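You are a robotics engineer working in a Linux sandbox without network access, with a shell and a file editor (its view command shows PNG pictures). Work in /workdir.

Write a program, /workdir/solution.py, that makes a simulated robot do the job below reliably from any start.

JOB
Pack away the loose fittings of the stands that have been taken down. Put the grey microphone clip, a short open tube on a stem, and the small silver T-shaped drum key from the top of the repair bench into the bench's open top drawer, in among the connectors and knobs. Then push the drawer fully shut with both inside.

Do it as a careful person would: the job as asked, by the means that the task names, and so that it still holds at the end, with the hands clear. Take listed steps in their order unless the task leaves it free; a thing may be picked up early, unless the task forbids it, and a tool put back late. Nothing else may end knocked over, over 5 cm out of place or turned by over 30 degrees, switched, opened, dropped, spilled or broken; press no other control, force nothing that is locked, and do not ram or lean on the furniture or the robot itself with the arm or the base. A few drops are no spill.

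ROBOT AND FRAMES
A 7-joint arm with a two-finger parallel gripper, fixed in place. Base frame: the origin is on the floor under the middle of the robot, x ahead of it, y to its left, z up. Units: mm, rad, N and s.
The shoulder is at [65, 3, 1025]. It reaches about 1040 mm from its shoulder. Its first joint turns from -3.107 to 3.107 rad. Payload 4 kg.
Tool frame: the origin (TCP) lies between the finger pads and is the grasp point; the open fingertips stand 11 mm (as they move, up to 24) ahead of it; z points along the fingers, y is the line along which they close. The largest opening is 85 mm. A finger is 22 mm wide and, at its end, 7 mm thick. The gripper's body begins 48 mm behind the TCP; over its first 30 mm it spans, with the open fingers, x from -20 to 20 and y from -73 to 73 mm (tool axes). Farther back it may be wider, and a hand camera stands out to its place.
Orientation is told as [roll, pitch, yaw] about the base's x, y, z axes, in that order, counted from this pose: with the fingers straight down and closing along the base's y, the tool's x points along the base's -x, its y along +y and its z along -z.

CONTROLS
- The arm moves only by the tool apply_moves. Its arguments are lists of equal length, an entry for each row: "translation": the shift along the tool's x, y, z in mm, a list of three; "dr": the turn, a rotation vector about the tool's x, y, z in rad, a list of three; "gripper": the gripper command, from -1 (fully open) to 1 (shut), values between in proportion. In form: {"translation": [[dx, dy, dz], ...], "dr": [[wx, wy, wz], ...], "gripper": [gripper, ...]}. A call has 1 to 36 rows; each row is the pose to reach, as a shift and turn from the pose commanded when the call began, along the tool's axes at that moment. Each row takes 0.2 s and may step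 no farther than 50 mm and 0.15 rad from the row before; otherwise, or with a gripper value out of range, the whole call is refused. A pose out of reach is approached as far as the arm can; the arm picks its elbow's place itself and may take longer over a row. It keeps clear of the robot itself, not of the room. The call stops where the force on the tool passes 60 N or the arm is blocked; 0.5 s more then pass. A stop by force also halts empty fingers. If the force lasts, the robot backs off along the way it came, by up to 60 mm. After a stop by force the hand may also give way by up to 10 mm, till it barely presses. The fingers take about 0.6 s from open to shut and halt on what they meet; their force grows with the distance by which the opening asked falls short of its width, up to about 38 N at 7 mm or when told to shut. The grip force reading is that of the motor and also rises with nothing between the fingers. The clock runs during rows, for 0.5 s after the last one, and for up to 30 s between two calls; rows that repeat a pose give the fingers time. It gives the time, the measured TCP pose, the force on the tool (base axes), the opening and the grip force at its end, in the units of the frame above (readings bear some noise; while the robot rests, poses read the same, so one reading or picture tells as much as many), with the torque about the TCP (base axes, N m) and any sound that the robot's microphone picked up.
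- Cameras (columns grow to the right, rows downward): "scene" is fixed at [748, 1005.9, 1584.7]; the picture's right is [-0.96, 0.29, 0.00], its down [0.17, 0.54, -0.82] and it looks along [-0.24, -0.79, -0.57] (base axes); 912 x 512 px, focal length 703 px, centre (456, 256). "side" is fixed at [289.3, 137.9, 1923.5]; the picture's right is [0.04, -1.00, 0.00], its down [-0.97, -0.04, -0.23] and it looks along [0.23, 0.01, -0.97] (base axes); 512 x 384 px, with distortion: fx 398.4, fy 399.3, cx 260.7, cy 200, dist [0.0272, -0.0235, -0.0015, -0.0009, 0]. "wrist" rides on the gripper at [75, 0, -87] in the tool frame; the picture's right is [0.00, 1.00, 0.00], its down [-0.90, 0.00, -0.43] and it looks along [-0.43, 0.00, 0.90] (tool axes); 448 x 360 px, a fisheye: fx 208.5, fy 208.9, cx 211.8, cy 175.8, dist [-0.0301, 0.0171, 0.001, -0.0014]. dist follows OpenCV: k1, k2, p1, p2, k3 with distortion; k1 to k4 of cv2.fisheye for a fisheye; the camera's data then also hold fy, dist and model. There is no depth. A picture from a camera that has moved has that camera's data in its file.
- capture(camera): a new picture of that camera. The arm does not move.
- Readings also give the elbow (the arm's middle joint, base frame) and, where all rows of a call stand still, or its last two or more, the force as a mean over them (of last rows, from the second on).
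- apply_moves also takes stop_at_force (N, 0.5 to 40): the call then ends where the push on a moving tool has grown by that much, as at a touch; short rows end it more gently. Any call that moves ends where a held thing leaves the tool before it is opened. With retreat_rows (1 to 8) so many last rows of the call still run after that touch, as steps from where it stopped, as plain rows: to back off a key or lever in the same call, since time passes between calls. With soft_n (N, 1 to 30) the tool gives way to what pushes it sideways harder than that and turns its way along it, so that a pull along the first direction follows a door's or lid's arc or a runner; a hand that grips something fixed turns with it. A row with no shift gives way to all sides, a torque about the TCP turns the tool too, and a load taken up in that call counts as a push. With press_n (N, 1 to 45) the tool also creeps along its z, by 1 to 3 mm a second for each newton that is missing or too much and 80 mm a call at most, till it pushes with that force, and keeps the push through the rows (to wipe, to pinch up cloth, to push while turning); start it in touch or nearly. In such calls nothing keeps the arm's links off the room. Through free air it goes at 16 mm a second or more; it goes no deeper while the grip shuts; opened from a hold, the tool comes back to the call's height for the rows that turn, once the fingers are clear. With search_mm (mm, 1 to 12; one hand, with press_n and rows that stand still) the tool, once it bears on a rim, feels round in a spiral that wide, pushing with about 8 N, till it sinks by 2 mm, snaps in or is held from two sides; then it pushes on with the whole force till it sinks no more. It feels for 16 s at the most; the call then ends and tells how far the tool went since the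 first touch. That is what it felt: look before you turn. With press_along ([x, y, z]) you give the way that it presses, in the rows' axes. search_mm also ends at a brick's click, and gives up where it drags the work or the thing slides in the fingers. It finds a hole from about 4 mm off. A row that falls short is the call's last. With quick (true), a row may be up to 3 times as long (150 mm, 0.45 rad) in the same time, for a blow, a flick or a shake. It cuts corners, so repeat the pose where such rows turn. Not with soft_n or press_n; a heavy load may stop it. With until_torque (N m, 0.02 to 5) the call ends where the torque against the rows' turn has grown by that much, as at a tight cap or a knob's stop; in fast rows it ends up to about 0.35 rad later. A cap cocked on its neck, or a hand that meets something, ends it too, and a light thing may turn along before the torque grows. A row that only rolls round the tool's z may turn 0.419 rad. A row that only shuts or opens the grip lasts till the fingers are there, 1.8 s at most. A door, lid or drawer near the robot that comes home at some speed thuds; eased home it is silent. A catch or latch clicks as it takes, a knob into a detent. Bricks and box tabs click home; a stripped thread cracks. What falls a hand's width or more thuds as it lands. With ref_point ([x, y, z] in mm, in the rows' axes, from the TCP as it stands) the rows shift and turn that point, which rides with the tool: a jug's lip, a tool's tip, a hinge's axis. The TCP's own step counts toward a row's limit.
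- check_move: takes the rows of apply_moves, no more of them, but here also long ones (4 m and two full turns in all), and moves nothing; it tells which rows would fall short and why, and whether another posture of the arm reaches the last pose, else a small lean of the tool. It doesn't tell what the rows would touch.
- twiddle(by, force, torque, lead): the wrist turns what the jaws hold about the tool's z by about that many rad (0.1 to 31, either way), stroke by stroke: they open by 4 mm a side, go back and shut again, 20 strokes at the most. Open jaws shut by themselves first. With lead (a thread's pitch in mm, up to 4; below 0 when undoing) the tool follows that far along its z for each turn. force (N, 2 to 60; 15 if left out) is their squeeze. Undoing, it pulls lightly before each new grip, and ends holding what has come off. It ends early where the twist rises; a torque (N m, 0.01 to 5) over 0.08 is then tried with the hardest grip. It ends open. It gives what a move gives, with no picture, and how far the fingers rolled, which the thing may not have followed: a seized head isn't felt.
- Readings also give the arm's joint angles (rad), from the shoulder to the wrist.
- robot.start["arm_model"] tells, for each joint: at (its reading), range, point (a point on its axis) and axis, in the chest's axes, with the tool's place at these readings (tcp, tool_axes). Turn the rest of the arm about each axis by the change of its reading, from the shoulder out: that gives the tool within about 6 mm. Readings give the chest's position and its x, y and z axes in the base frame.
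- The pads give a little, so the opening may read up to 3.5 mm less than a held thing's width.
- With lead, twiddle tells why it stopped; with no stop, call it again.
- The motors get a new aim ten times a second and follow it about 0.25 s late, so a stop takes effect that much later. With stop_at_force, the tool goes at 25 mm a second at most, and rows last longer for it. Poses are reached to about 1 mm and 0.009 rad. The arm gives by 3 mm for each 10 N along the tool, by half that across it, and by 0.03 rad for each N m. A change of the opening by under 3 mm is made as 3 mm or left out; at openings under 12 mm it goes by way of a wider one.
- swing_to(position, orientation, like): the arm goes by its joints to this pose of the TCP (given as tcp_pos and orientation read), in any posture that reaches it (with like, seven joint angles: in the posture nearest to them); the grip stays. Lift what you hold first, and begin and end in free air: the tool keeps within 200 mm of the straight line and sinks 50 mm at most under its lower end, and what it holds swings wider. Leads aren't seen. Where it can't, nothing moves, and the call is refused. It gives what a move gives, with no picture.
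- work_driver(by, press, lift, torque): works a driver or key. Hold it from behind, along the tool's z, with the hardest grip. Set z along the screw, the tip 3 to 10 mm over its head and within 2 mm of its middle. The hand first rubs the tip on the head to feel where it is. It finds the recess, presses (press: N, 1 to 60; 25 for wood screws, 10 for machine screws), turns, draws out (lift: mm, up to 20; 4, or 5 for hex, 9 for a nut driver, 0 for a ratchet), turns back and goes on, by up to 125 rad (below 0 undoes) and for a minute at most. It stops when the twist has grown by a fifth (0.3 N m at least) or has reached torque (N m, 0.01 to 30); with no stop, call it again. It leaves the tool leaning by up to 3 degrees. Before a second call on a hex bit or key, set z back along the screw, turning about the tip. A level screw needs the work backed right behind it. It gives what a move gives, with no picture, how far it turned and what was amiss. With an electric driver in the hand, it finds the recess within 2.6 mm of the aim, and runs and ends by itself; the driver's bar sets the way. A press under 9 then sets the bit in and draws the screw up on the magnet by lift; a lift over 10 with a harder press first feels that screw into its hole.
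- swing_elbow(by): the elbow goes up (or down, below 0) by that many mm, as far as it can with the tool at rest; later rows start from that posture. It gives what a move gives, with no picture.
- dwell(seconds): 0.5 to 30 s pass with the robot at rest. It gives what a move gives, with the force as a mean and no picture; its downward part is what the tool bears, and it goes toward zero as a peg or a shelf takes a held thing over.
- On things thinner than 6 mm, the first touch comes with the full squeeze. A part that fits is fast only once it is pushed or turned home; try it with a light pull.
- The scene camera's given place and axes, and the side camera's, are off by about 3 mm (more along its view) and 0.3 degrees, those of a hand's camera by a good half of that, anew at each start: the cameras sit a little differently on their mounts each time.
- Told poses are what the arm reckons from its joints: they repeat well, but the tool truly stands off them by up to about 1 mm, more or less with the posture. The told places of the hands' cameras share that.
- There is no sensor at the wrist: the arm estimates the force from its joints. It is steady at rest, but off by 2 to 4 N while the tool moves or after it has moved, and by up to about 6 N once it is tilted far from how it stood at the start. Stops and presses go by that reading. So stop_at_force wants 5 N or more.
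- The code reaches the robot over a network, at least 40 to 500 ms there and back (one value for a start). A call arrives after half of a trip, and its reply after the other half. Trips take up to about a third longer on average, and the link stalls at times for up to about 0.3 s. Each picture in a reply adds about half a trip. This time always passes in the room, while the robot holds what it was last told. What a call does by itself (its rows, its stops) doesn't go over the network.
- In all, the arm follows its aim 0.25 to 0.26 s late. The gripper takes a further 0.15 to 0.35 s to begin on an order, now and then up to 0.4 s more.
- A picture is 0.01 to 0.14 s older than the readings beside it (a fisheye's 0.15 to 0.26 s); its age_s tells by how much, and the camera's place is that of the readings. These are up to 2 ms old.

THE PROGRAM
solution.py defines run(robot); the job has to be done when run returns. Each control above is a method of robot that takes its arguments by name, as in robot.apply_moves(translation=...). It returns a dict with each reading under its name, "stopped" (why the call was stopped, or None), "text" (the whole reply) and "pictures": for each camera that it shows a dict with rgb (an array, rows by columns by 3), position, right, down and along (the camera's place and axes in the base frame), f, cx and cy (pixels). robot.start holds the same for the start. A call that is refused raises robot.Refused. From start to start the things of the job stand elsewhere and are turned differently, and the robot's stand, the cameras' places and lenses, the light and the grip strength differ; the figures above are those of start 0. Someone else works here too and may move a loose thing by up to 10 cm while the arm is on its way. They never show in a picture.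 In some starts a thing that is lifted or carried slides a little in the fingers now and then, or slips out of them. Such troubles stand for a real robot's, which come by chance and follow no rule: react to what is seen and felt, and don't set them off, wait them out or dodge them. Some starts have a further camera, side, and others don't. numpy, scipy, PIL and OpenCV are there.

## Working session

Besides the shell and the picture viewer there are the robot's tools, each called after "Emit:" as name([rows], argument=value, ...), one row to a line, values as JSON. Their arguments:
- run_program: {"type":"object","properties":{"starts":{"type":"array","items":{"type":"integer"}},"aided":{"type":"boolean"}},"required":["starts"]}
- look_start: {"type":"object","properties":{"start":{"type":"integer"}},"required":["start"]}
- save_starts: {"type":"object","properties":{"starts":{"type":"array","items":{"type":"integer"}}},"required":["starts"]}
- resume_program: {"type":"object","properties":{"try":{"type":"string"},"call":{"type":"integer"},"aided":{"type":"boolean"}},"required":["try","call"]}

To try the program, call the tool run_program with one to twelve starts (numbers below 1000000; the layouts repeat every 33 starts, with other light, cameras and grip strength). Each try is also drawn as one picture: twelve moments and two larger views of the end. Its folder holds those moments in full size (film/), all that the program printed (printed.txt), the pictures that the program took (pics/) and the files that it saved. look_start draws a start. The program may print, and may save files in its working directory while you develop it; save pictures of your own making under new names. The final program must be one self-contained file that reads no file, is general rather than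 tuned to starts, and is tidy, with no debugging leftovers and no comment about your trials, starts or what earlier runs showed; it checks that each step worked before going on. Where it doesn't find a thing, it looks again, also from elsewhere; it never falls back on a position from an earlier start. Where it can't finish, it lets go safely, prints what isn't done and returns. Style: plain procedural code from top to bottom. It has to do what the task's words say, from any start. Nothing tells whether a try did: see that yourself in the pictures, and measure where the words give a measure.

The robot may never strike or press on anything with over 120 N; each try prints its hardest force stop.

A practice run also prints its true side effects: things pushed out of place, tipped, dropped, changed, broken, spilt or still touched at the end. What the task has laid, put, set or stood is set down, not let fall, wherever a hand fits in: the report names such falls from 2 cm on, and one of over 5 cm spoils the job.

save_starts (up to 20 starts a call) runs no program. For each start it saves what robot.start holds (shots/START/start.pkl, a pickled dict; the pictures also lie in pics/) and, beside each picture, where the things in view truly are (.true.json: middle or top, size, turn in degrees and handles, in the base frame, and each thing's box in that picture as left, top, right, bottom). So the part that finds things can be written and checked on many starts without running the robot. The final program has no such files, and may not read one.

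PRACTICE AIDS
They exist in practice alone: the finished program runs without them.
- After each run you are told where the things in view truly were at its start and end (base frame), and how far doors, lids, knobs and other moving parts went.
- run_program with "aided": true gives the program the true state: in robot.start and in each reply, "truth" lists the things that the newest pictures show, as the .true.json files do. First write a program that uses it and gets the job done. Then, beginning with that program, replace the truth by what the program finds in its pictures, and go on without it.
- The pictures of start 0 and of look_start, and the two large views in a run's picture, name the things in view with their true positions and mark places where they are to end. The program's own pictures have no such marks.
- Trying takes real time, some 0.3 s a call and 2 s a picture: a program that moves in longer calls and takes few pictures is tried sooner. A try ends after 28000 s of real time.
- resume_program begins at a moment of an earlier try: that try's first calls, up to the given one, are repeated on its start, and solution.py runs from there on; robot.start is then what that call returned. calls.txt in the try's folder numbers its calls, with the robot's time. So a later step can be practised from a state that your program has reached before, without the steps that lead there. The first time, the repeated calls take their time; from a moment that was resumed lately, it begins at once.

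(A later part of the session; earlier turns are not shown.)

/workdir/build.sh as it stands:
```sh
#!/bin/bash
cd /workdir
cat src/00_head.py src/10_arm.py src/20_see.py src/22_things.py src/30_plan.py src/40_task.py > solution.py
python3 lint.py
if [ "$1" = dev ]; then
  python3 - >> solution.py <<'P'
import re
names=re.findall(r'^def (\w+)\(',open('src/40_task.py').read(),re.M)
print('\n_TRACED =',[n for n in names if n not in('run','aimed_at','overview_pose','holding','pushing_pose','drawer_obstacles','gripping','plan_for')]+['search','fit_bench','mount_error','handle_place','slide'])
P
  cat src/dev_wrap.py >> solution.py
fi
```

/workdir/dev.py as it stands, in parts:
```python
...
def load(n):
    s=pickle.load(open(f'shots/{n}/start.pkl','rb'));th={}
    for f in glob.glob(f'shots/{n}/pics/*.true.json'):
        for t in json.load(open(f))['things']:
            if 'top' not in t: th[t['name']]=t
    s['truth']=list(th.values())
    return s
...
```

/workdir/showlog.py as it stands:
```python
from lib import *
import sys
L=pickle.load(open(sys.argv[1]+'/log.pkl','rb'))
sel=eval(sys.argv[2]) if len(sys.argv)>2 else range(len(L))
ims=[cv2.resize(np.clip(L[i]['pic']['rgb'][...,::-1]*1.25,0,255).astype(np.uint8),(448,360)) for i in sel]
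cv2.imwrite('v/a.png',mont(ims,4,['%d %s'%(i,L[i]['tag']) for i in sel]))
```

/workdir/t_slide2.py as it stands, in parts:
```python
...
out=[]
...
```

Emit:
run_program(starts=[3388,3331,3327,3332,3308,3305], aided=true)

```text
start 3388: the program ran to its end; ended at 318 s after 120 calls; force stops 0; side effects: none; picture: runs/019_start3388/film.png
truly, at the start (base frame, mm): microphone clip middle [798.0, 301.0, 931.0], turned -177.0 degrees; top bench drawer top [650.0, 330.0, 724.0], turned -90.0 degrees; drum key middle [660.0, 351.0, 905.0], turned 109.0 degrees; top bench drawer middle [583.0, 330.0, 758.0], slid to 250.0 (shut 0.0, open 400.0)
truly, at the end (base frame, mm): microphone clip middle [756.0, 470.0, 755.0], turned 180.0 degrees; drum key middle [768.0, 282.0, 729.0], turned 90.0 degrees; top bench drawer middle [833.0, 330.0, 758.0], slid to -0.0 (shut 0.0, open 400.0); ceramic fuse middle [736.0, 339.0, 903.0], turned 90.0 degrees; ceramic fuse middle [735.0, 284.0, 903.0], turned -79.0 degrees; ceramic fuse middle [745.0, 305.0, 903.0], turned 76.0 degrees; ceramic fuse middle [746.0, 252.0, 903.0], turned -89.0 degrees; fuse checker power button middle [758.0, 450.0, 927.0], slid to -0.0 (shut 0.0, open 2.0); fuse checker middle [790.0, 430.0, 914.0], turned -90.0 degrees; pliers middle [682.0, 550.0, 908.0], turned -100.0 degrees; cable connector middle [716.0, 328.0, 733.0], turned 6.0 degrees; spare knob middle [700.0, 270.0, 733.0], turned 102.0 degrees; cable connector middle [716.0, 368.0, 733.0], turned 6.0 degrees; bench rag middle [819.0, 169.0, 902.0], its own corners [[773.0, 117.0, 901.0], [777.0, 115.0, 902.0], [778.0, 118.0, 903.0], [774.0, 119.0, 905.0]], 27% lying open; spare knob middle [700.0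, 235.0, 733.0], turned 35.0 degrees; cable connector middle [716.0, 408.0, 733.0], turned 7.0 degrees
truly, parts that move: top bench drawer slides from 0 (shut) to 400 (open) mm: 250 at the start, -0 to 250 on the way, -0 at the end; fuse checker power button slides from 0 (shut) to 2 (open) mm: -0 at the start, -0 to -0 on the way, -0 at the end; label printer power button slides from 0 (shut) to 2 (open) mm: -0 at the start, -0 to -0 on the way, -0 at the end; label printer print button slides from 0 (shut) to 2 (open) mm: -0 at the start, -0 to -0 on the way, -0 at the end; label printer lid turns from 0 (shut) to 100 (open) degrees: -0 at the start, -0 to -0 on the way, -0 at the end; valve tester power switch turns from 0 (shut) to 24 (open) degrees: -0 at the start, -0 to -0 on the way, -0 at the end
Done: the clip and the key are in the drawer, and it is shut.

start 3331: the program ran to its end; ended at 314 s after 102 calls; force stops 0; side effects: none; picture: runs/019_start3331/film.png
truly, at the start (base frame, mm): microphone clip middle [712.0, 158.0, 931.0], turned -62.0 degrees; top bench drawer top [650.0, 280.0, 724.0], turned -90.0 degrees; drum key middle [824.0, 247.0, 905.0], turned 141.0 degrees; top bench drawer middle [583.0, 280.0, 758.0], slid to 250.0 (shut 0.0, open 400.0)
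truly, at the end (base frame, mm): microphone clip middle [768.0, 250.0, 755.0], turned 180.0 degrees; drum key middle [897.0, 254.0, 905.0], turned 66.0 degrees; top bench drawer middle [833.0, 280.0, 758.0], slid to -0.0 (shut 0.0, open 400.0); ceramic fuse middle [736.0, 289.0, 903.0], turned 90.0 degrees; ceramic fuse middle [735.0, 234.0, 903.0], turned -79.0 degrees; ceramic fuse middle [745.0, 255.0, 903.0], turned 76.0 degrees; ceramic fuse middle [746.0, 202.0, 903.0], turned -89.0 degrees; fuse checker power button middle [758.0, 400.0, 927.0], slid to -0.0 (shut 0.0, open 2.0); fuse checker middle [790.0, 380.0, 914.0], turned -90.0 degrees; pliers middle [682.0, 500.0, 908.0], turned -100.0 degrees; cable connector middle [716.0, 278.0, 733.0], turned 6.0 degrees; spare knob middle [700.0, 220.0, 733.0], turned 102.0 degrees; cable connector middle [716.0, 318.0, 733.0], turned 6.0 degrees; bench rag middle [819.0, 119.0, 902.0], its own corners [[773.0, 67.0, 901.0], [777.0, 65.0, 902.0], [778.0, 68.0, 903.0], [774.0, 69.0, 905.0]], 27% lying open; cable connector middle [716.0, 358.0, 733.0], turned 7.0 degrees; spare knob middle [700.0, 185.0, 733.0], turned 35.0 degrees
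truly, parts that move: top bench drawer slides from 0 (shut) to 400 (open) mm: 250 at the start, -0 to 250 on the way, -0 at the end; fuse checker power button slides from 0 (shut) to 2 (open) mm: -0 at the start, -0 to -0 on the way, -0 at the end; label printer power button slides from 0 (shut) to 2 (open) mm: -0 at the start, -0 to -0 on the way, -0 at the end; label printer print button slides from 0 (shut) to 2 (open) mm: -0 at the start, -0 to -0 on the way, -0 at the end; valve tester power switch turns from 0 (shut) to 24 (open) degrees: -0 at the start, -0 to -0 on the way, -0 at the end; label printer lid turns from 0 (shut) to 100 (open) degrees: -0 at the start, -0 to -0 on the way, -0 at the end; valve tester test button slides from 0 (shut) to 2 (open) mm: -0 at the start, -0 to -0 on the way, -0 at the end
Done: the clip and the key are in the drawer, and it is shut.

start 3327: the program ran to its end; ended at 260 s after 95 calls; force stops 0; side effects: none; picture: runs/019_start3327/film.png
truly, at the start (base frame, mm): microphone clip middle [656.0, 37.0, 931.0], turned -4.0 degrees; top bench drawer top [650.0, 280.0, 724.0], turned -90.0 degrees; drum key middle [807.0, 237.0, 905.0], turned 113.0 degrees; top bench drawer middle [583.0, 280.0, 758.0], slid to 250.0 (shut 0.0, open 400.0); spare knob middle [450.0, 220.0, 732.0], turned 102.0 degrees; cable connector middle [466.0, 278.0, 733.0], turned 6.0 degrees; cable connector middle [466.0, 318.0, 733.0], turned 6.0 degrees; spare knob middle [450.0, 185.0, 732.0], turned 35.0 degrees; cable connector middle [466.0, 358.0, 733.0], turned 7.0 degrees
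truly, at the end (base frame, mm): microphone clip middle [752.0, 340.0, 755.0], turned 0.0 degrees; drum key middle [789.0, 242.0, 729.0], turned 165.0 degrees; top bench drawer middle [833.0, 280.0, 758.0], slid to -0.0 (shut 0.0, open 400.0); ceramic fuse middle [736.0, 289.0, 903.0], turned 90.0 degrees; ceramic fuse middle [735.0, 234.0, 903.0], turned -79.0 degrees; ceramic fuse middle [745.0, 255.0, 903.0], turned 76.0 degrees; ceramic fuse middle [746.0, 202.0, 903.0], turned -89.0 degrees; fuse checker power button middle [758.0, 400.0, 927.0], slid to -0.0 (shut 0.0, open 2.0); fuse checker middle [790.0, 380.0, 914.0], turned -90.0 degrees; pliers middle [682.0, 500.0, 908.0], turned -100.0 degrees; cable connector middle [716.0, 278.0, 733.0], turned 6.0 degrees; spare knob middle [700.0, 220.0, 733.0], turned 102.0 degrees; cable connector middle [716.0, 318.0, 733.0], turned 6.0 degrees; bench rag middle [819.0, 119.0, 902.0], its own corners [[773.0, 67.0, 901.0], [777.0, 65.0, 902.0], [778.0, 68.0, 903.0], [774.0, 69.0, 905.0]], 27% lying open; spare knob middle [700.0, 185.0, 733.0], turned 35.0 degrees; cable connector middle [716.0, 358.0, 733.0], turned 7.0 degrees
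truly, parts that move: top bench drawer slides from 0 (shut) to 400 (open) mm: 250 at the start, -0 to 250 on the way, -0 at the end; fuse checker power button slides from 0 (shut) to 2 (open) mm: -0 at the start, -0 to -0 on the way, -0 at the end; label printer power button slides from 0 (shut) to 2 (open) mm: -0 at the start, -0 to -0 on the way, -0 at the end; label printer print button slides from 0 (shut) to 2 (open) mm: -0 at the start, -0 to -0 on the way, -0 at the end; label printer lid turns from 0 (shut) to 100 (open) degrees: -0 at the start, -0 to -0 on the way, -0 at the end
Done: the clip and the key are in the drawer, and it is shut.

start 3332: the program ran to its end; ended at 271 s after 96 calls; force stops 0; side effects: none; picture: runs/019_start3332/film.png
truly, at the start (base frame, mm): microphone clip middle [821.0, 200.0, 931.0], turned -78.0 degrees; top bench drawer top [650.0, 230.0, 724.0], turned -90.0 degrees; drum key middle [667.0, 118.0, 905.0], turned -148.0 degrees; top bench drawer middle [583.0, 230.0, 758.0], slid to 250.0 (shut 0.0, open 400.0)
truly, at the end (base frame, mm): microphone clip middle [768.0, 115.0, 755.0], turned 180.0 degrees; drum key middle [768.0, 182.0, 729.0], turned 89.0 degrees; top bench drawer middle [833.0, 230.0, 758.0], slid to -0.0 (shut 0.0, open 400.0); ceramic fuse middle [736.0, 239.0, 903.0], turned 90.0 degrees; ceramic fuse middle [735.0, 184.0, 903.0], turned -79.0 degrees; ceramic fuse middle [745.0, 205.0, 903.0], turned 76.0 degrees; ceramic fuse middle [746.0, 152.0, 903.0], turned -89.0 degrees; fuse checker power button middle [758.0, 350.0, 927.0], slid to -0.0 (shut 0.0, open 2.0); fuse checker middle [790.0, 330.0, 914.0], turned -90.0 degrees; pliers middle [682.0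, 450.0, 908.0], turned -100.0 degrees; cable connector middle [716.0, 228.0, 733.0], turned 6.0 degrees; spare knob middle [700.0, 170.0, 733.0], turned 102.0 degrees; cable connector middle [716.0, 268.0, 733.0], turned 6.0 degrees; bench rag middle [819.0, 69.0, 902.0], its own corners [[773.0, 17.0, 901.0], [777.0, 15.0, 902.0], [778.0, 18.0, 903.0], [774.0, 19.0, 905.0]], 27% lying open; cable connector middle [716.0, 308.0, 733.0], turned 7.0 degrees; spare knob middle [700.0, 135.0, 733.0], turned 35.0 degrees
truly, parts that move: top bench drawer slides from 0 (shut) to 400 (open) mm: 250 at the start, -0 to 250 on the way, -0 at the end; fuse checker power button slides from 0 (shut) to 2 (open) mm: -0 at the start, -0 to -0 on the way, -0 at the end; label printer power button slides from 0 (shut) to 2 (open) mm: -0 at the start, -0 to -0 on the way, -0 at the end; label printer print button slides from 0 (shut) to 2 (open) mm: -0 at the start, -0 to -0 on the way, -0 at the end; label printer lid turns from 0 (shut) to 100 (open) degrees: -0 at the start, -0 to -0 on the way, -0 at the end; valve tester power switch turns from 0 (shut) to 24 (open) degrees: -0 at the start, -0 to -0 on the way, -0 at the end
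Done: the clip and the key are in the drawer, and it is shut.

start 3308: the program ran to its end; ended at 296 s after 109 calls; force stops 0; side effects: drum key was let fall 3 cm into its place; picture: runs/019_start3308/film.png
truly, at the start (base frame, mm): microphone clip middle [802.0, 217.0, 931.0], turned -113.0 degrees; top bench drawer top [600.0, 280.0, 724.0], turned -90.0 degrees; drum key middle [602.0, 110.0, 905.0], turned -15.0 degrees; top bench drawer middle [533.0, 280.0, 758.0], slid to 250.0 (shut 0.0, open 400.0); ceramic fuse middle [686.0, 289.0, 903.0], turned 90.0 degrees; ceramic fuse middle [685.0, 234.0, 903.0], turned -79.0 degrees; ceramic fuse middle [695.0, 255.0, 903.0], turned 76.0 degrees; cable connector middle [416.0, 278.0, 733.0], turned 6.0 degrees; cable connector middle [416.0, 318.0, 733.0], turned 6.0 degrees; pliers middle [632.0, 500.0, 908.0], turned -100.0 degrees; cable connector middle [416.0, 358.0, 733.0], turned 7.0 degrees; spare knob middle [400.0, 220.0, 732.0], turned 102.0 degrees; ceramic fuse middle [696.0, 202.0, 903.0], turned -89.0 degrees; fuse checker power button middle [708.0, 400.0, 927.0], slid to -0.0 (shut 0.0, open 2.0); spare knob middle [445.0, 220.0, 732.0], turned -159.0 degrees; spare knob middle [400.0, 185.0, 732.0], turned 35.0 degrees
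truly, at the end (base frame, mm): microphone clip middle [465.0, 184.0, 744.0], turned 166.0 degrees; top bench drawer top [600.0, 280.0, 724.0], turned -90.0 degrees; drum key middle [442.0, 252.0, 729.0], turned -1.0 degrees; top bench drawer middle [534.0, 280.0, 758.0], slid to 250.0 (shut 0.0, open 400.0); cable connector middle [416.0, 278.0, 733.0], turned 6.0 degrees; spare knob middle [400.0, 220.0, 732.0], turned 102.0 degrees; cable connector middle [416.0, 318.0, 733.0], turned 6.0 degrees; cable connector middle [416.0, 358.0, 733.0], turned 7.0 degrees; spare knob middle [400.0, 185.0, 732.0], turned 35.0 degrees; spare knob middle [431.0, 234.0, 732.0], turned -157.0 degrees; spare knob middle [400.0, 150.0, 732.0], turned -113.0 degrees; cable connector middle [416.0, 402.0, 733.0], turned -4.0 degrees; spare knob middle [440.0, 183.0, 732.0], turned -180.0 degrees; spare knob middle [400.0, 115.0, 732.0], turned 125.0 degrees; cable connector middle [416.0, 438.0, 733.0], turned 7.0 degrees; spare knob middle [444.0, 150.0, 732.0], turned -28.0 degrees
truly, parts that move: top bench drawer slides from 0 (shut) to 400 (open) mm: 250 at the start, 250 to 250 on the way, 250 at the end; fuse checker power button slides from 0 (shut) to 2 (open) mm: -0 at the start, -0 to -0 on the way, -0 at the end; label printer power button slides from 0 (shut) to 2 (open) mm: -0 at the start, -0 to -0 on the way, -0 at the end; label printer print button slides from 0 (shut) to 2 (open) mm: -0 at the start, -0 to -0 on the way, -0 at the end; label printer lid turns from 0 (shut) to 100 (open) degrees: -0 at the start, -0 to -0 on the way, -0 at the end; valve tester power switch turns from 0 (shut) to 24 (open) degrees: -0 at the start, -0 to -0 on the way, -0 at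 the end
The drum key isn't in the fingers; looking for it again.
Not done: the drawer wasn't seen to be shut.

start 3305: the program ran to its end; ended at 278 s after 99 calls; force stops 0; side effects: none; picture: runs/019_start3305/film.png
truly, at the start (base frame, mm): microphone clip middle [708.0, 159.0, 931.0], turned 45.0 degrees; top bench drawer top [650.0, 280.0, 724.0], turned -90.0 degrees; drum key middle [821.0, 262.0, 905.0], turned -159.0 degrees; top bench drawer middle [583.0, 280.0, 758.0], slid to 250.0 (shut 0.0, open 400.0)
truly, at the end (base frame, mm): microphone clip middle [768.0, 170.0, 755.0], turned 0.0 degrees; drum key middle [771.0, 238.0, 729.0], turned 90.0 degrees; top bench drawer middle [833.0, 280.0, 758.0], slid to -0.0 (shut 0.0, open 400.0); ceramic fuse middle [736.0, 289.0, 903.0], turned 90.0 degrees; ceramic fuse middle [735.0, 234.0, 903.0], turned -79.0 degrees; ceramic fuse middle [745.0, 255.0, 903.0], turned 76.0 degrees; ceramic fuse middle [746.0, 202.0, 903.0], turned -89.0 degrees; fuse checker power button middle [758.0, 400.0, 927.0], slid to -0.0 (shut 0.0, open 2.0); fuse checker middle [790.0, 380.0, 914.0], turned -90.0 degrees; pliers middle [682.0, 500.0, 908.0], turned -100.0 degrees; cable connector middle [716.0, 278.0, 733.0], turned 6.0 degrees; spare knob middle [700.0, 220.0, 733.0], turned 102.0 degrees; cable connector middle [716.0, 318.0, 733.0], turned 6.0 degrees; bench rag middle [819.0, 119.0, 902.0], its own corners [[773.0, 67.0, 901.0], [777.0, 65.0, 902.0], [778.0, 68.0, 903.0], [774.0, 69.0, 905.0]], 27% lying open; spare knob middle [700.0, 185.0, 733.0], turned 35.0 degrees; cable connector middle [716.0, 358.0, 733.0], turned 7.0 degrees
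truly, parts that move: top bench drawer slides from 0 (shut) to 400 (open) mm: 250 at the start, -0 to 250 on the way, -0 at the end; fuse checker power button slides from 0 (shut) to 2 (open) mm: -0 at the start, -0 to -0 on the way, -0 at the end; label printer print button slides from 0 (shut) to 2 (open) mm: -0 at the start, -0 to -0 on the way, -0 at the end; label printer power button slides from 0 (shut) to 2 (open) mm: -0 at the start, -0 to -0 on the way, -0 at the end; label printer lid turns from 0 (shut) to 100 (open) degrees: -0 at the start, -0 to -0 on the way, -0 at the end
Done: the clip and the key are in the drawer, and it is shut.
```

```bash
cd /workdir && python3 summ2.py 'runs/019*'; grep PREMOVE runs/019*/out.txt | cut -c1-220; cat > tr.sh <<'EOF'
#!/bin/bash
# tr.sh RUN FROM_PATTERN : compact trace
sed -n "/$2/,\$p" runs/$1/out.txt | sed "s/stopped in row \([0-9]*\): \(.\{22\}\).*/stop \1 \2/; s/microphone //g; s/drum //g; s/ ([0-9.]*s)//; s/{rest /{/g; s/, score/ s/g; s/ F \[/ [/; s/  */ /g" | cut -c1-${3:-170}
EOF
chmod +x tr.sh; ./tr.sh 019_start3331 'pack microphone' | head -40
```

```text
019_start3305 K.53 C.75 - C.65 C.71 | w32 @102,-172 room7 L10 d.81 d.95 d.05 K.54 K.54 | w42 @203,-16 room3 L25 d.68 d.67 d.81 click u-39 F-14.6 h-21.00 [0.-2.0.]
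019_start3308 K.27 C.59 C.66 | w32 @275,-26 room6 L43 d.54 d.55(clip on its end) d.68(clip on its end) K.27 K.34 | w46 @32,-172 room5 L0 LOST at [-120.7, -32.0, 781.7] - - - - d.76 d.69 d.63 STOP  stopped in row 4: the arm was blocked (arm near the robot's body); the commande [0.0.0.]
019_start3327 K.44 C.60 C.68 | w32 @36,-240 room6 L0 d.04 d.94 d.04 K.47 K.52 | w46 @188,-42 room4 L25 d.69 d.63 d.59 click u-39 F-14.7 h-23.00 [0.-4.0.]
019_start3331 - C.55 C.56 | w32 @93,-122 room13 L10 d.67 d.80 d.59 - - - - d.34 d.30 d.35 click u-38 F-16.4 h-21.50 [0.0.0.]
019_start3332 K.61 C.67 C.69 | w32 @200,-30 room6 L25 d.88 d.84 d.99 K.57 K.48 | w42 @48,-112 room5 L0 d.75 d.86 d.65 click u-39 F-19.0 h-23.00 [0.0.0.]
019_start3388 K.50 C.57 C.64 | w40 @266,-20 room3 L56 DRAWN C.60 C.59 | w32 @221,-62 room5 L37 d.82(clip on its end) d.77 d.00(clip on its end) K.47 K.37 | w46 @42,24 room4 L10 d.62 d.61 d.76 click u-38 F-14.3 h-21.00 [0.-6.0.]
runs/019_start3308/out.txt:PREMOVE microphone clip True 32 [-22.99534322  56.        ] {'rest': 'clip standing', 'at': array([276., -25., 900.]), 'yaw': np.float64(-1.9722220547535925)}
runs/019_start3331/out.txt:PREMOVE drum key True 46 [-24.01789355  50.        ] {'rest': 'key lying', 'at': array([277., -26., 900.]), 'yaw': np.float64(1.1519173063162575)}
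runs/019_start3388/out.txt:PREMOVE microphone clip True 40 [-20.70468983  56.        ] {'rest': 'clip standing', 'at': array([266., -24., 900.]), 'yaw': np.float64(2.792526803190927)}
pack clip -> True
 room_to_keep key -> []
 #46 t224 [-121. -11.1 1010.9] [-90 0] [-0.9, 1.4, -1.6] w 85.3 
 #47 t229 [ -1.5 -69.6 1090. ] [ 0 28] [-1.4, 0.8, 0.7] w 85.3 
 #48 t230 [ -0.2 -70.3 1089.6] [ 0 28] [-1.9, 0.8, 0.9] w 85.3 
 pic 11 [('clip', '[-102. -30. 755.]', 180, 0), (' key', '[277. -26. 905.]', 66, 7)]
 search key -> None
 #51 t236 [ 58.7 -160.6 1040.6] [ 0 20] [-1.1, 1.9, 1.0] w 85.3 
 pic 12 [('clip', '[-102. -30. 755.]', 180, 0), (' key', '[277. -26. 905.]', 66, 7)]
 search key -> None
 #54 t243 [ 93.3 -56. 1040.4] [45 20] [-2.9, -0.9, -0.1] w 85.3 
 pic 13 [('clip', '[-102. -30. 755.]', 180, 0), (' key', '[277. -26. 905.]', 66, 7)]
 search key -> None
 #57 t250 [ 79.3 110.5 1032.6] [ 0 28] [-1.6, 0.0, -0.3] w 85.3 
 pic 14 [('clip', '[-102. -30. 755.]', 180, 0), (' key', '[277. -26. 905.]', 66, 7)]
 search key -> None
 find_on_bench key -> [None, None]
 #60 t258 [-118.9 -26.7 922.5] [90 5] [-0.8, 0.7, -0.1] w 85.3 
 pic 15 [('clip', '[-102. -30. 755.]', 180, 0), (' key', '[277. -26. 905.]', 66, 7)]
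 #63 t264 [-214.5 -10.6 898.7] [ 0 30] [-1.9, -0.2, 0.1] w 85.3 
 pic 16 [('clip', '[-102. -30. 755.]', 180, 0), (' key', '[277. -26. 905.]', 66, 7)]
 #66 t270 [-120.2 -10.5 923.5] [-90 0] [-0.4, 1.2, -1.1] w 85.3 
 pic 17 [('clip', '[-102. -30. 755.]', 180, 0), (' key', '[277. -26. 905.]', 66, 7)]
 drawer_views -> {0 view, 1 view, 2 view}
 search key -> {key lying, at [ -17.5 -194. 724. ], yaw 4.24 s 0.34}
 search key -> {key lying, at [ 36.5 22. 724. ], yaw -0.03 s 0.30}
 search key -> {key lying, at [ 55.5 -211.5 724. ], yaw 0.51 s 0.35}
 seen_in_drawer key -> True
pack key -> True
 #69 t279 [-120.2 -10. 1010.8] [-90 0] [-1.0, 1.9, -1.9] w 0.0 
 #70 t283 [-318.5 -0.3 1010.1] [ 0 25] [-1.8, 0.7, 1.4] w 0.0 
 #71 t285 [-318.3 0. 877.8] [ 0 25] [-1.8, 0.5, 0.1] w 0.0 
 #72 t289 [-318.9 -0.3 798.6] [ 0 25] [-2.6, 0.9, 1.6] w 0.0 
 #73 t297 [-145.1 0.1 797.3] [ 0 25] [-5.1, -1.0, 0.5] w 0.0 
 #74 t302 [-54.4 0.2 797.3] [ 0 25] [-5.2, 4.0, 0.1] w 0.0 
 #75 t306 [-38.1 0.1 796.5] [ 0 24] [-16.4, 0.6, 1.1] w 0.0 heard: click
 #76 t307 [-64.1 -0.6 799.4] [ 0 25] [-0.9, 1.7, -0.7] w 0.0 
 pic 18 [('clip', '[148. -30. 755.]', 180, 0), (' key', '[277. -26. 905.]', 66, 7)]
 handle_place -> -21.50
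shut_drawer -> True
```

```bash
cd /workdir && ./tr.sh 019_start3308 'room_to_keep micro' 200 | grep -v -E '^ ?(let_go|lower|drawer_views)' | head -90
```

```text
 room_to_keep clip -> [{distance arr, top 862.00, margin 15}]
 #13 t113 [-123.3 -9.7 1010. ] [-90 0] [0.7, -1.9, 0.9] w 84.9 
 #14 t117 [ -0.4 -69.3 1089.5] [ 0 28] [-1.2, -2.7, -1.6] w 84.9 
 pic 4 [('clip', '[276. -25. 931.]', -113, 0), (' key', '[ 32. -170. 905.]', -15, 0)]
 search clip -> {clip standing, at [276. -25.5 900. ], yaw 1.19 s 0.59}
 find_on_bench clip -> [{clip standing, at [276. -25.5 900. ], yaw 1.19 s 0.59}, view]
 #17 t130 [ 223.7 -4.2 1005.6] [-22 43] [-0.5, -1.8, -1.6] w 84.9 
 pic 5 [('clip', '[276. -25. 931.]', -113, 0), (' key', '[ 32. -170. 905.]', -15, 0)]
 search clip -> {clip standing, at [275. -26.5 900. ], yaw 1.17 s 0.66}
 take_aim clip -> {width 32, opening 56, depth 18.50, poor False s 10.35, goal {clip standing, at [-104. -113. 724.], yaw 0.00}, room 6.00, thing {clip standing, at [275. -26.5 900. ], yaw 1.17 s 0.66
 #20 t134 [250.9 -16.4 972.9] [-23 43] [-0.7, -0.8, -2.1] w 55.9 
 #21 t136 [267.4 -22.8 955.1] [-23 43] [-0.6, -1.7, -0.5] w 55.9 
 #22 t137 [269.1 -24.7 951.4] [-23 43] [-1.1, -2.3, -2.1] w 55.9 
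 #23 t139 [269.1 -24.6 951.6] [-23 43] [-1.2, -2.5, -2.0] w 32.4 
 take_hold -> True
 pic 6 [('clip', '[275. -26. 931.]', -113, 1), (' key', '[ 32. -170. 905.]', -15, 0)]
 #26 t142 [269.7 -23.7 994.6] [-23 43] [-0.6, -2.6, -3.4] w 32.4 
 pic 7 [('clip', '[275. -26. 973.]', -113, 1), (' key', '[ 32. -170. 905.]', -15, 0)]
 slide -> 0
 lift -> True
 #29 t148 [-103. -108.6 809.9] [-90 43] [-2.1, -2.0, -1.0] w 32.4 
 #30 t150 [-103.7 -107.1 794.8] [-90 43] [-2.0, -0.5, 1.6] w 32.4 stop 7 the force on the tool 
 #31 t152 [-103.8 -107.5 794.8] [-90 43] [-1.0, -1.1, 1.6] w 32.4 stop 4 the force on the tool 
 put_in_drawer -> True
 #32 t154 [-103.8 -107.4 794.9] [-90 43] [-1.2, -0.7, 0.8] w 40.0 
 #33 t156 [-103.7 -107.2 834.5] [-90 43] [-1.9, -0.3, -0.9] w 40.0 
 #34 t158 [-103.1 -107.4 1010.7] [-90 43] [-1.8, -1.3, -0.9] w 40.0 
 #35 t167 [-122.3 -26.5 1009.7] [90 5] [-1.2, -1.7, 0.9] w 40.0 
 #36 t169 [-123.5 -26.6 923.2] [90 5] [-1.0, -0.5, 2.7] w 85.1 
 pic 8 [('clip', '[-105. -96. 744.]', 166, 72), (' key', '[ 32. -170. 905.]', -15, 0)]
 #39 t175 [-217.9 -10. 898.8] [ 0 30] [0.2, -0.5, -1.3] w 85.1 
 pic 9 [('clip', '[-105. -96. 744.]', 166, 72), (' key', '[ 32. -170. 905.]', -15, 0)]
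 #42 t180 [-121.9 -10.1 923.3] [-90 0] [-0.9, -0.6, -0.9] w 85.1 
 pic 10 [('clip', '[-105. -96. 744.]', 166, 72), (' key', '[ 32. -170. 905.]', -15, 0)]
 search clip -> {clip standing, at [-110.5 -72. 724. ], yaw 0.63 s 0.54}
 search clip -> {clip on its end, at [-104.5 -94.5 724. ], yaw 4.43 s 0.55}
 search clip -> {clip on its end, at [-103.5 -90.5 724. ], yaw 4.45 s 0.68}
 seen_in_drawer clip -> True
pack clip -> True
 room_to_keep key -> []
 #45 t204 [-122.5 -10.1 1010.5] [-90 0] [-0.2, -0.7, 0.2] w 85.1 
 #46 t208 [ -0.3 -69.7 1089.6] [ 0 28] [-1.3, -1.1, -1.0] w 85.1 
 pic 11 [('clip', '[-105. -96. 744.]', 166, 72), (' key', '[ 32. -170. 905.]', -15, 0)]
 search key -> {key lying, at [ 30. -170. 900.], yaw 6.06 s 0.27}
 find_on_bench key -> [{key lying, at [ 30. -170. 900.], yaw 6.06 s 0.27}, view]
 #49 t216 [ 30. -169.2 996.7] [77 0] [-1.5, -1.0, 0.5] w 85.1 
 pic 12 [('clip', '[-105. -96. 744.]', 166, 72), (' key', '[ 32. -170. 905.]', -15, 0)]
 search key -> {key lying, at [ 31.5 -171.5 900. ], yaw 5.97 s 0.34}
 take_aim key -> {width 46, opening 70, depth 4.50, poor False s 11.67, goal {key lying, at [-122. -33. 724.], yaw 0.00}, room 5.00, thing {key lying, at [ 31.5 -171.5 900. ], yaw 5.97 s 0.34}}
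 #52 t219 [ 31.5 -171.6 951.2] [72 0] [-1.2, -0.6, 0.2] w 70.4 
 #53 t221 [ 31.9 -171.6 927. ] [72 0] [-1.1, -1.4, 0.8] w 70.4 
 #54 t222 [ 30.8 -171.2 922.6] [72 0] [-0.9, -0.1, 1.0] w 70.4 
 #55 t224 [ 30.7 -171.1 922.8] [72 0] [-0.8, -0.1, 0.9] w 46.5 
 take_hold -> True
 pic 13 [('clip', '[-105. -96. 744.]', 166, 72), (' key', '[ 32. -169. 905.]', -17, 1)]
 #58 t227 [ 31.7 -172. 964.1] [72 0] [-1.8, -1.0, -0.8] w 46.5 
 pic 14 [('clip', '[-105. -96. 744.]', 166, 72), (' key', '[ 32. -170. 946.]', -17, 1)]
 slide -> 0
 lift -> True
 #61 t232 [-120.7 -32. 781.7] [89 0] [-1.6, -0.7, 1.1] w 28.8 stop 15 the held thing left th
 put_in_drawer -> False
 #62 t234 [-120.5 -31.9 781.9] [89 0] [-1.5, -0.5, 1.6] w 0.0 
 #63 t236 [-120.5 -31.8 781.9] [89 0] [-1.5, -0.6, 1.6] w 8.1 
 #64 t238 [-120.6 -31.7 822. ] [89 0] [-2.2, -0.8, 0.7] w 8.1 
 #65 t240 [-119.9 -32. 1010.7] [89 0] [-1.2, 0.1, 0.2] w 8.1 
 #66 t244 [ -0.9 -69.9 1089.1] [ 0 28] [-1.6, 0.0, -1.0] w 85.1 
 pic 15 [('clip', '[-105. -96. 744.]', 166, 72), (' key', '[-128. -28. 729.]', -1, 7)]
 search key -> None
 #69 t249 [ 59. -159.8 1039.6] [ 0 20] [-1.3, 0.1, 0.6] w 85.1 
 pic 16 [('clip', '[-105. -96. 744.]', 166, 72), (' key', '[-128. -28. 729.]', -1, 7)]
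 search key -> None
 #72 t254 [ 94.1 -56. 1040.7] [45 19] [-0.3, -0.5, 1.1] w 85.1 
 pic 17 [('clip', '[-105. -96. 744.]', 166, 72), (' key', '[-128. -28. 729.]', -1, 7)]
 search key -> None
 #75 t261 [ 99.1 109.5 1041.3] [ 0 20] [-1.4, -1.6, 0.5] w 85.1 
 pic 18 [('clip', '[-105. -96. 744.]', 166, 72), (' key', '[-128. -28. 729.]', -1, 7)]
 search key -> None
 find_on_bench key -> [None, None]
 #78 t268 [-123.6 -26. 923.8] [90 5] [-0.8, -0.4, 1.5] w 85.1 
 pic 19 [('clip', '[-105. -96. 744.]', 166, 72), (' key', '[-128. -28. 729.]', -1, 7)]
 #81 t274 [-218.4 -9.9 899.2] [ 0 30] [-0.1, -1.7, -0.4] w 85.1 
 pic 20 [('clip', '[-105. -96. 744.]', 166, 72), (' key', '[-128. -28. 729.]', -1, 7)]
 #84 t279 [-122.4 -10.4 923.8] [-90 0] [-1.7, -0.2, -0.2] w 85.1 
 pic 21 [('clip', '[-105. -96. 744.]', 166, 72), (' key', '[-128. -28. 729.]', -1, 7)]
 search key -> {key lying, at [-129. -28. 724.], yaw 0.00 s 0.76}
 search key -> {key lying, at [-129. -28. 724.], yaw 0.02 s 0.69}
 search key -> {key lying, at [-129.5 -29.5 724. ], yaw 0.00 s 0.63}
 seen_in_drawer key -> True
pack key -> True
 #87 t285 [-122.9 -10.1 1010.2] [-90 0] [-0.5, -1.6, 0.5] w 0.0 
```

```bash
cd /workdir && tail -8 runs/019_start3308/out.txt | cut -c1-330; tail -12 runs/019_start3308/calls.txt | cut -c1-200; grep -A22 'take_aim micro' runs/019_start3388/out.txt | tail -24 | cut -c1-200 | grep -E 'goal|#|pic' | sed "s/stopped in row \([0-9]*\): \(.\{22\}\).*/stop \1 \2/"; python3 showlog.py runs/019_start3331 '[11,12,13,14]'
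```

```text
pack drum key -> True (13.4s)
    #87 t285 [-122.9 -10.1 1010.2] [-90   0] F [-0.5, -1.6, 0.5] w 0.0 
    #88 t290 [-320.5  0.3 877.1] [ 0 25] F [-0.4, -0.7, -0.4] w 0.0 
    #89 t292 [-320.6  -0.2 845.9] [ 0 25] F [-1.7, -1.5, -1.1] w 0.0 stopped in row 4: the arm was blocked (arm near the robot's body); the commanded pose is now the measured one stops so far: 1 stopped in row 4: the arm was blocked (arm near the robot's body); the commanded pose is now the measured one
shut_drawer -> False (0.0s)
    #90 t294 [-320.5  -0.2 845.8] [ 0 25] F [-1.8, -1.7, -1.0] w 0.0  stops so far: 1
    #91 t296 [-321.  0. 1010.] [ 0 24] F [-1.1, -1.2, -2.1] w 0.0  stops so far: 1
bench error [0. 0. 0.] 0.0 -240
98 268.8 s capture
99 274.1 s apply_moves
100 275.2 s dwell
101 275.3 s capture
102 279.0 s apply_moves
103 280.2 s dwell
104 280.3 s capture
105 285.4 s apply_moves
106 290.0 s apply_moves
107 292.2 s apply_moves
108 293.6 s apply_moves
109 295.9 s apply_moves
 take_aim microphone clip -> {width 32, opening 56, depth 18.50, poor False, score 10.57, goal {rest clip standing, at [-114. 145. 724.], yaw 3.14}, room 5.39, thing {rest clip standing, at [221. -61.
    #36 t162 [207.4 -80.6 976.2] [55 37] F [-0.2, -0.5, 0.5] w 56.4 
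    #37 t164 [216.6 -67.8 955.8] [55 37] F [-1.7, 0.7, 0.6] w 56.4 
    #38 t165 [218.1 -65.6 952.4] [55 37] F [-0.9, -0.2, 0.1] w 56.4 
    #39 t167 [218.1 -65.7 952.7] [55 37] F [-1.0, -0.2, 0.2] w 32.5 
    pic 8 [('clip', '[221. -60. 931.]', 145, 0), (' key', '[ 40. 27. 905.]', 109, 0)]
    #42 t170 [218.1 -66.1 993.9] [55 37] F [-1.8, -0.9, -1.5] w 32.5 
    pic 9 [('clip', '[221. -60. 972.]', 145, 0), (' key', '[ 40. 27. 905.]', 109, 0)]
    #45 t176 [-114.2 139.7 811.8] [90 37] F [1.8, -0.6, 0.8] w 32.5 
    #46 t178 [-113.5 139.4 791.1] [90 37] F [0.1, 0.8, 0.6] w 32.5 
    #47 t182 [-113.3 139.7 776.5] [90 37] F [-1.2, -0.5, 5.0] w 32.5 
    #48 t184 [-113.4 139.6 776.5] [90 37] F [-0.4, 0.4, 0.1] w 39.3 
    #49 t186 [-113.5 139.1 813.3] [90 37] F [-0.8, 0.0, -1.6] w 39.3 
    #50 t188 [-115.  139.5 1010.9] [90 37] F [-0.2, -1.5, -2.5] w 39.3 
    #51 t191 [-124.7 -26.4 921.4] [90  5] F [0.6, -1.1, 1.7] w 85.3 
    pic 10 [('clip', '[-114. 146. 755.]', 180, 0), (' key', '[ 40. 27. 905.]', 109, 0)]
    #54 t196 [-221.3  -9.8 898.3] [ 0 30] F [-1.6, -1.0, 0.9] w 85.3 
```

View /workdir/v/a.png

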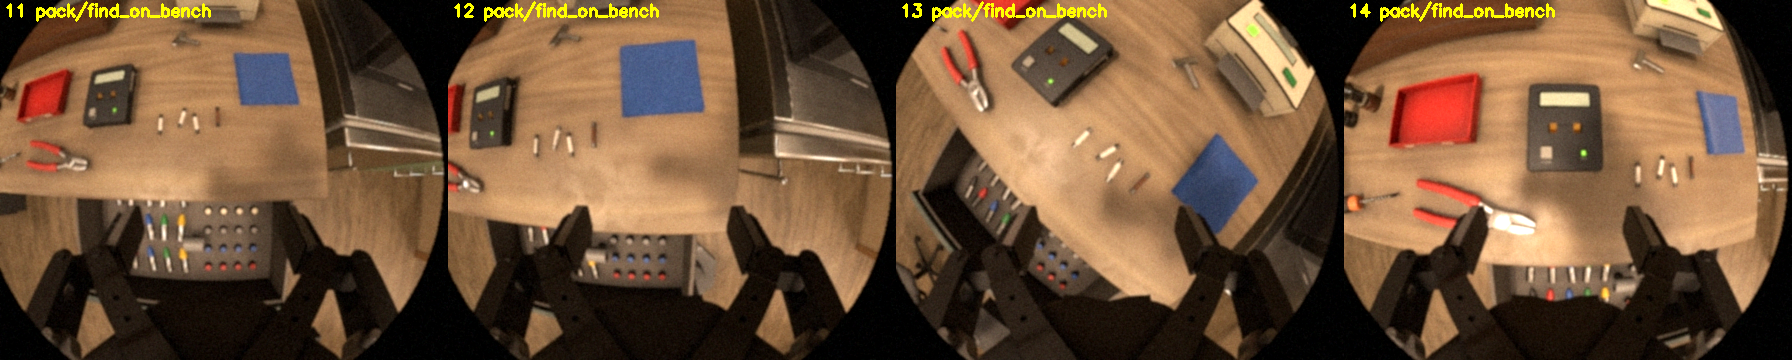

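View /workdir/runs/019_start3308/film.png

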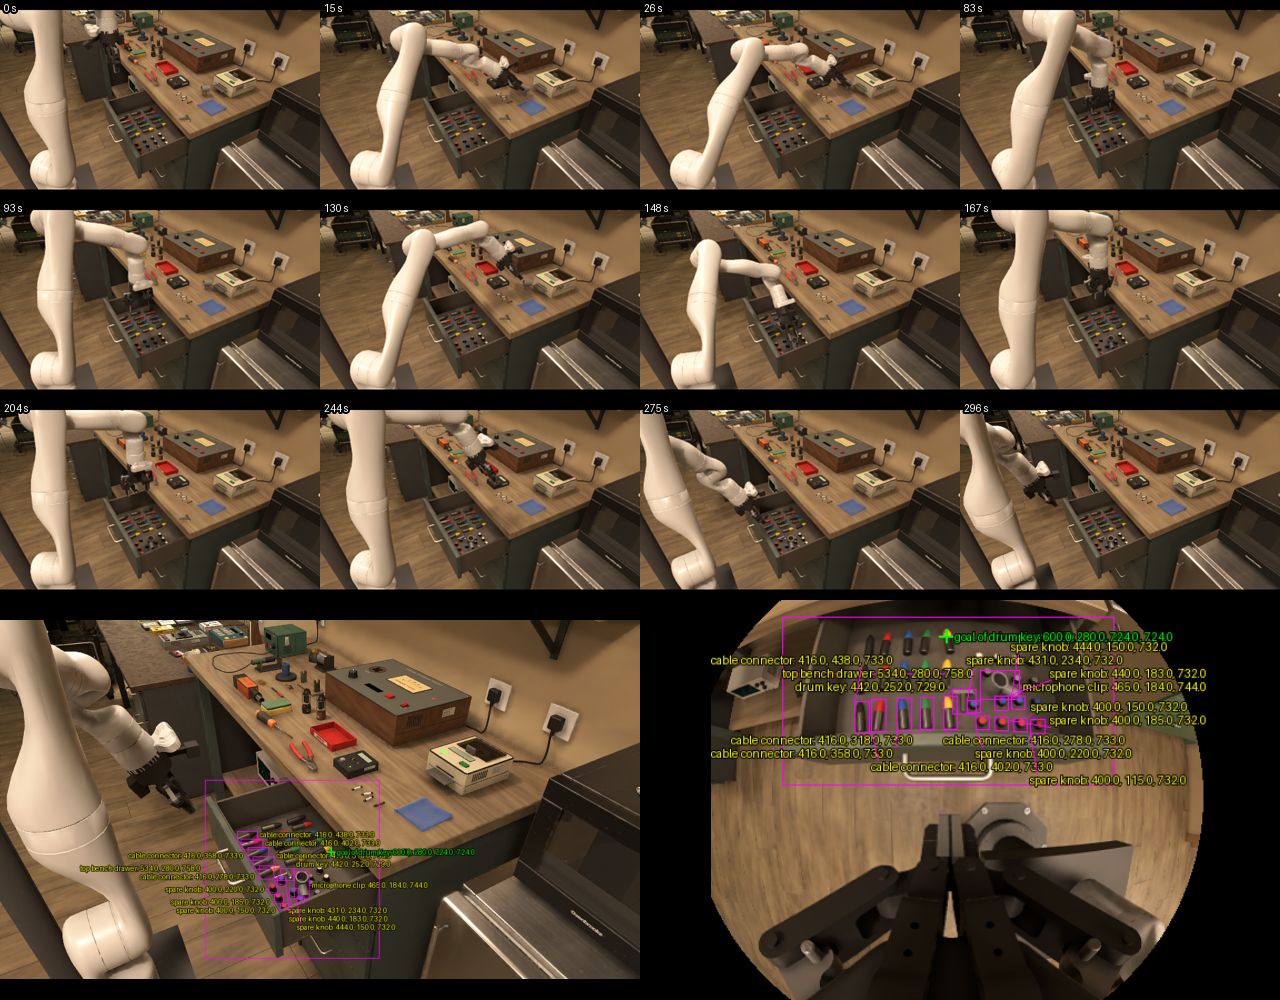

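```bash
cd /workdir && ls runs/019_start3308/film; python3 - <<'EOF'
import pickle,numpy as np,cv2,glob
np.set_printoptions(precision=2,suppress=True,linewidth=200)
L=pickle.load(open('runs/019_start3308/log.pkl','rb'))
for i in (0,3,4,5,7,8,9,10,11,12,15,18,19,20,21): print(i,L[i]['tag'][-14:],np.array(L[i]['now']['joint angles']),L[i]['now']['elbow'])
f=sorted(glob.glob('runs/019_start3308/film/*'))
im=cv2.imread(f[6]);print(im.shape)
h,w=im.shape[:2]
a=cv2.resize(im[int(h*.25):,int(w*.1):int(w*.6)],None,fx=2,fy=2,interpolation=cv2.INTER_CUBIC)
b=cv2.resize(L[8]['pic']['rgb'][:260,80:350,::-1],None,fx=a.shape[0]/260,fy=a.shape[0]/260,interpolation=cv2.INTER_CUBIC)
cv2.imwrite('v/a.png',np.hstack([a,cv2.resize(b,(b.shape[1],a.shape[0]))]))
EOF
```

```text
00_0s.png
01_15s.png
02_26s.png
03_83s.png
04_93s.png
05_130s.png
06_148s.png
07_167s.png
08_204s.png
09_244s.png
10_275s.png
11_296s.png
0 find_bench [ 0.55  0.27  0.04  1.52  0.28  0.94 -0.63] [158.1, 54.0, 1431.1]
3 r/drawer_views [ 1.04  0.56  0.68  1.62 -0.39  1.1  -1.82] [182.1, 192.9, 1378.0]
4 /find_on_bench [ 0.86  0.28  0.46  1.53  0.1   0.92 -0.48] [142.0, 86.8, 1428.1]
5 pack/take_aim [ 0.8   0.96  0.65  0.82  0.07  0.97 -0.94] [306.0, 245.0, 1263.1]
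7 pack/lift [ 0.68  1.06  0.61  0.61  0.04  1.04 -0.9 ] [352.0, 227.1, 1226.9]
8 r/drawer_views [ 0.51  0.45 -0.02  1.69 -0.08  0.95  1.08] [223.0, 86.0, 1403.1]
9 r/drawer_views [ 1.71  0.36  0.79  2.26  0.52  0.37 -1.47] [44.9, 153.8, 1416.1]
10 r/drawer_views [ 1.06  0.56  0.71  1.63 -0.41  1.1  -1.81] [177.9, 194.9, 1378.0]
11 /find_on_bench [ 0.86  0.29  0.46  1.52  0.1   0.93 -0.48] [144.0, 88.1, 1428.1]
12 pack/take_aim [ 0.23  0.61  0.05  1.15 -0.03  1.38  1.16] [298.0, 50.1, 1367.9]
15 /find_on_bench [ 0.78  0.28  0.34  1.52  0.15  0.93 -0.53] [147.0, 77.1, 1428.9]
18 /find_on_bench [ 0.74  0.88  0.31  0.59 -0.05  1.4  -0.58] [302.9, 215.1, 1292.9]
19 r/drawer_views [ 0.43  0.46 -0.14  1.69 -0.02  0.95  1.02] [232.0, 72.8, 1402.0]
20 r/drawer_views [ 1.65  0.35  0.69  2.26  0.62  0.39 -1.56] [56.1, 145.8, 1418.9]
21 r/drawer_views [ 1.02  0.55  0.63  1.62 -0.35  1.09 -1.85] [183.0, 186.1, 1381.9]
(400, 640, 3)
```

View /workdir/v/a.png

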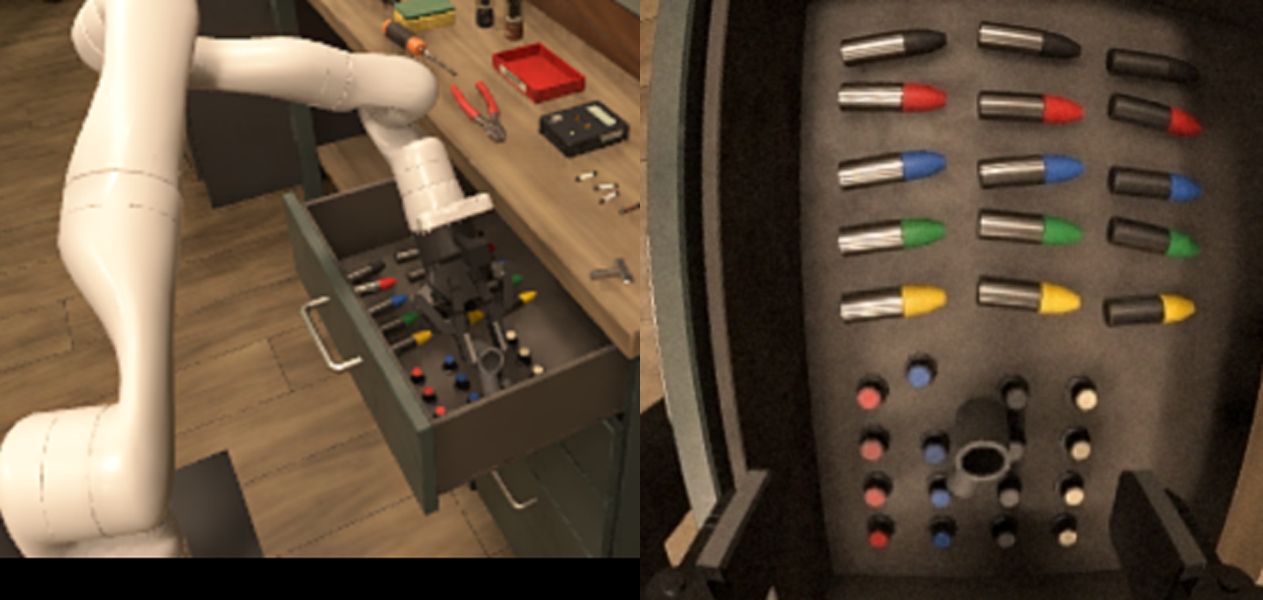

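```bash
cd /workdir && awk '$2>141 && $2<156' runs/019_start3308/calls.txt; head -3 runs/019_start3308/calls.txt; cat > solution.py <<'EOF'
import cv2
def run(robot):
    r=robot.capture(camera='wrist');s=robot.capture(camera='scene')
    cv2.imwrite('w.png',r['pictures']['wrist']['rgb'][...,::-1])
    print(robot.start['tcp_pos'],robot.start['orientation'],robot.start['width'],robot.start['contact_force'])
    for t in r['truth']:
        if t['name']=='microphone clip': print({k:v for k,v in t.items() if k!='box'})
EOF
```

```text
44 142.1 s apply_moves
45 143.3 s dwell
46 143.4 s capture
47 148.2 s apply_moves
48 150.3 s apply_moves
49 151.9 s apply_moves
50 153.8 s apply_moves
51 155.6 s apply_moves
1 9.4 s swing_to
2 9.6 s capture
3 9.8 s capture
```

Emit:
resume_program(try="019_start3308", call=49, aided=true)

```text
start 3308: the program ran to its end; ended at 152 s after 2 calls; force stops 0; side effects: microphone clip is still touched; picture: runs/020_start3308/film.png
truly, at the start (base frame, mm): microphone clip middle [802.0, 217.0, 931.0], turned -113.0 degrees; top bench drawer top [600.0, 280.0, 724.0], turned -90.0 degrees; drum key middle [602.0, 110.0, 905.0], turned -15.0 degrees; top bench drawer middle [533.0, 280.0, 758.0], slid to 250.0 (shut 0.0, open 400.0); ceramic fuse middle [686.0, 289.0, 903.0], turned 90.0 degrees; ceramic fuse middle [685.0, 234.0, 903.0], turned -79.0 degrees; ceramic fuse middle [695.0, 255.0, 903.0], turned 76.0 degrees; cable connector middle [416.0, 278.0, 733.0], turned 6.0 degrees; cable connector middle [416.0, 318.0, 733.0], turned 6.0 degrees; pliers middle [632.0, 500.0, 908.0], turned -100.0 degrees; cable connector middle [416.0, 358.0, 733.0], turned 7.0 degrees; spare knob middle [400.0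, 220.0, 732.0], turned 102.0 degrees; ceramic fuse middle [696.0, 202.0, 903.0], turned -89.0 degrees; fuse checker power button middle [708.0, 400.0, 927.0], slid to -0.0 (shut 0.0, open 2.0); spare knob middle [445.0, 220.0, 732.0], turned -159.0 degrees; spare knob middle [400.0, 185.0, 732.0], turned 35.0 degrees
truly, at the end (base frame, mm): microphone clip middle [466.0, 161.0, 756.0], turned -180.0 degrees; top bench drawer top [600.0, 280.0, 724.0], turned -90.0 degrees; drum key middle [602.0, 110.0, 905.0], turned -15.0 degrees; top bench drawer middle [534.0, 280.0, 758.0], slid to 250.0 (shut 0.0, open 400.0); spare knob middle [445.0, 185.0, 732.0], turned 179.0 degrees; spare knob middle [490.0, 185.0, 732.0], turned 1.0 degrees; spare knob middle [444.0, 150.0, 732.0], turned -27.0 degrees; spare knob middle [490.0, 150.0, 732.0], turned 179.0 degrees; spare knob middle [445.0, 220.0, 732.0], turned -159.0 degrees; spare knob middle [490.0, 220.0, 732.0], turned 136.0 degrees; spare knob middle [445.0, 115.0, 732.0], turned -175.0 degrees; spare knob middle [490.0, 115.0, 732.0], turned 97.0 degrees; spare knob middle [400.0, 185.0, 732.0], turned 35.0 degrees; spare knob middle [535.0, 185.0, 732.0], turned -133.0 degrees; spare knob middle [400.0, 150.0, 732.0], turned -113.0 degrees; spare knob middle [535.0, 150.0, 732.0], turned 166.0 degrees
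truly, parts that move: top bench drawer slides from 0 (shut) to 400 (open) mm: 250 at the start, 250 to 250 on the way, 250 at the end; fuse checker power button slides from 0 (shut) to 2 (open) mm: -0 at the start, -0 to -0 on the way, -0 at the end; label printer power button slides from 0 (shut) to 2 (open) mm: -0 at the start, -0 to -0 on the way, -0 at the end; label printer print button slides from 0 (shut) to 2 (open) mm: -0 at the start, -0 to -0 on the way, -0 at the end; label printer lid turns from 0 (shut) to 100 (open) degrees: -0 at the start, -0 to -0 on the way, -0 at the end; valve tester power switch turns from 0 (shut) to 24 (open) degrees: -0 at the start, -0 to -0 on the way, -0 at the end
[466.1, 172.6, 794.7] [-0.012, 0.745, 1.559] 32.4 [-1.0, -1.1, 1.6]
{'name': 'microphone clip', 'centre': [466.0, 161.0, 756.0], 'size': [32.0, 40.0, 62.0], 'yaw': -180.0, 'tilt': 27, 'foot_top_z': [719.0, 793.0]}
```

```bash
cd /workdir && ./build.sh dev && python3 - <<'EOF'
import pickle,cv2,numpy as np
L=pickle.load(open('runs/019_start3308/log.pkl','rb'))
f=lambda im:cv2.resize(np.clip(im[70:290,102:322]*1.4,0,255).astype(np.uint8),None,fx=2.4,fy=2.4,interpolation=cv2.INTER_CUBIC)
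cv2.imwrite('v/a.png',np.hstack([f(L[7]['pic']['rgb'][...,::-1]),f(cv2.imread('runs/020_start3308/w.png'))]))
EOF
```

```text
unused: []
long lines: [] lines 1071
```

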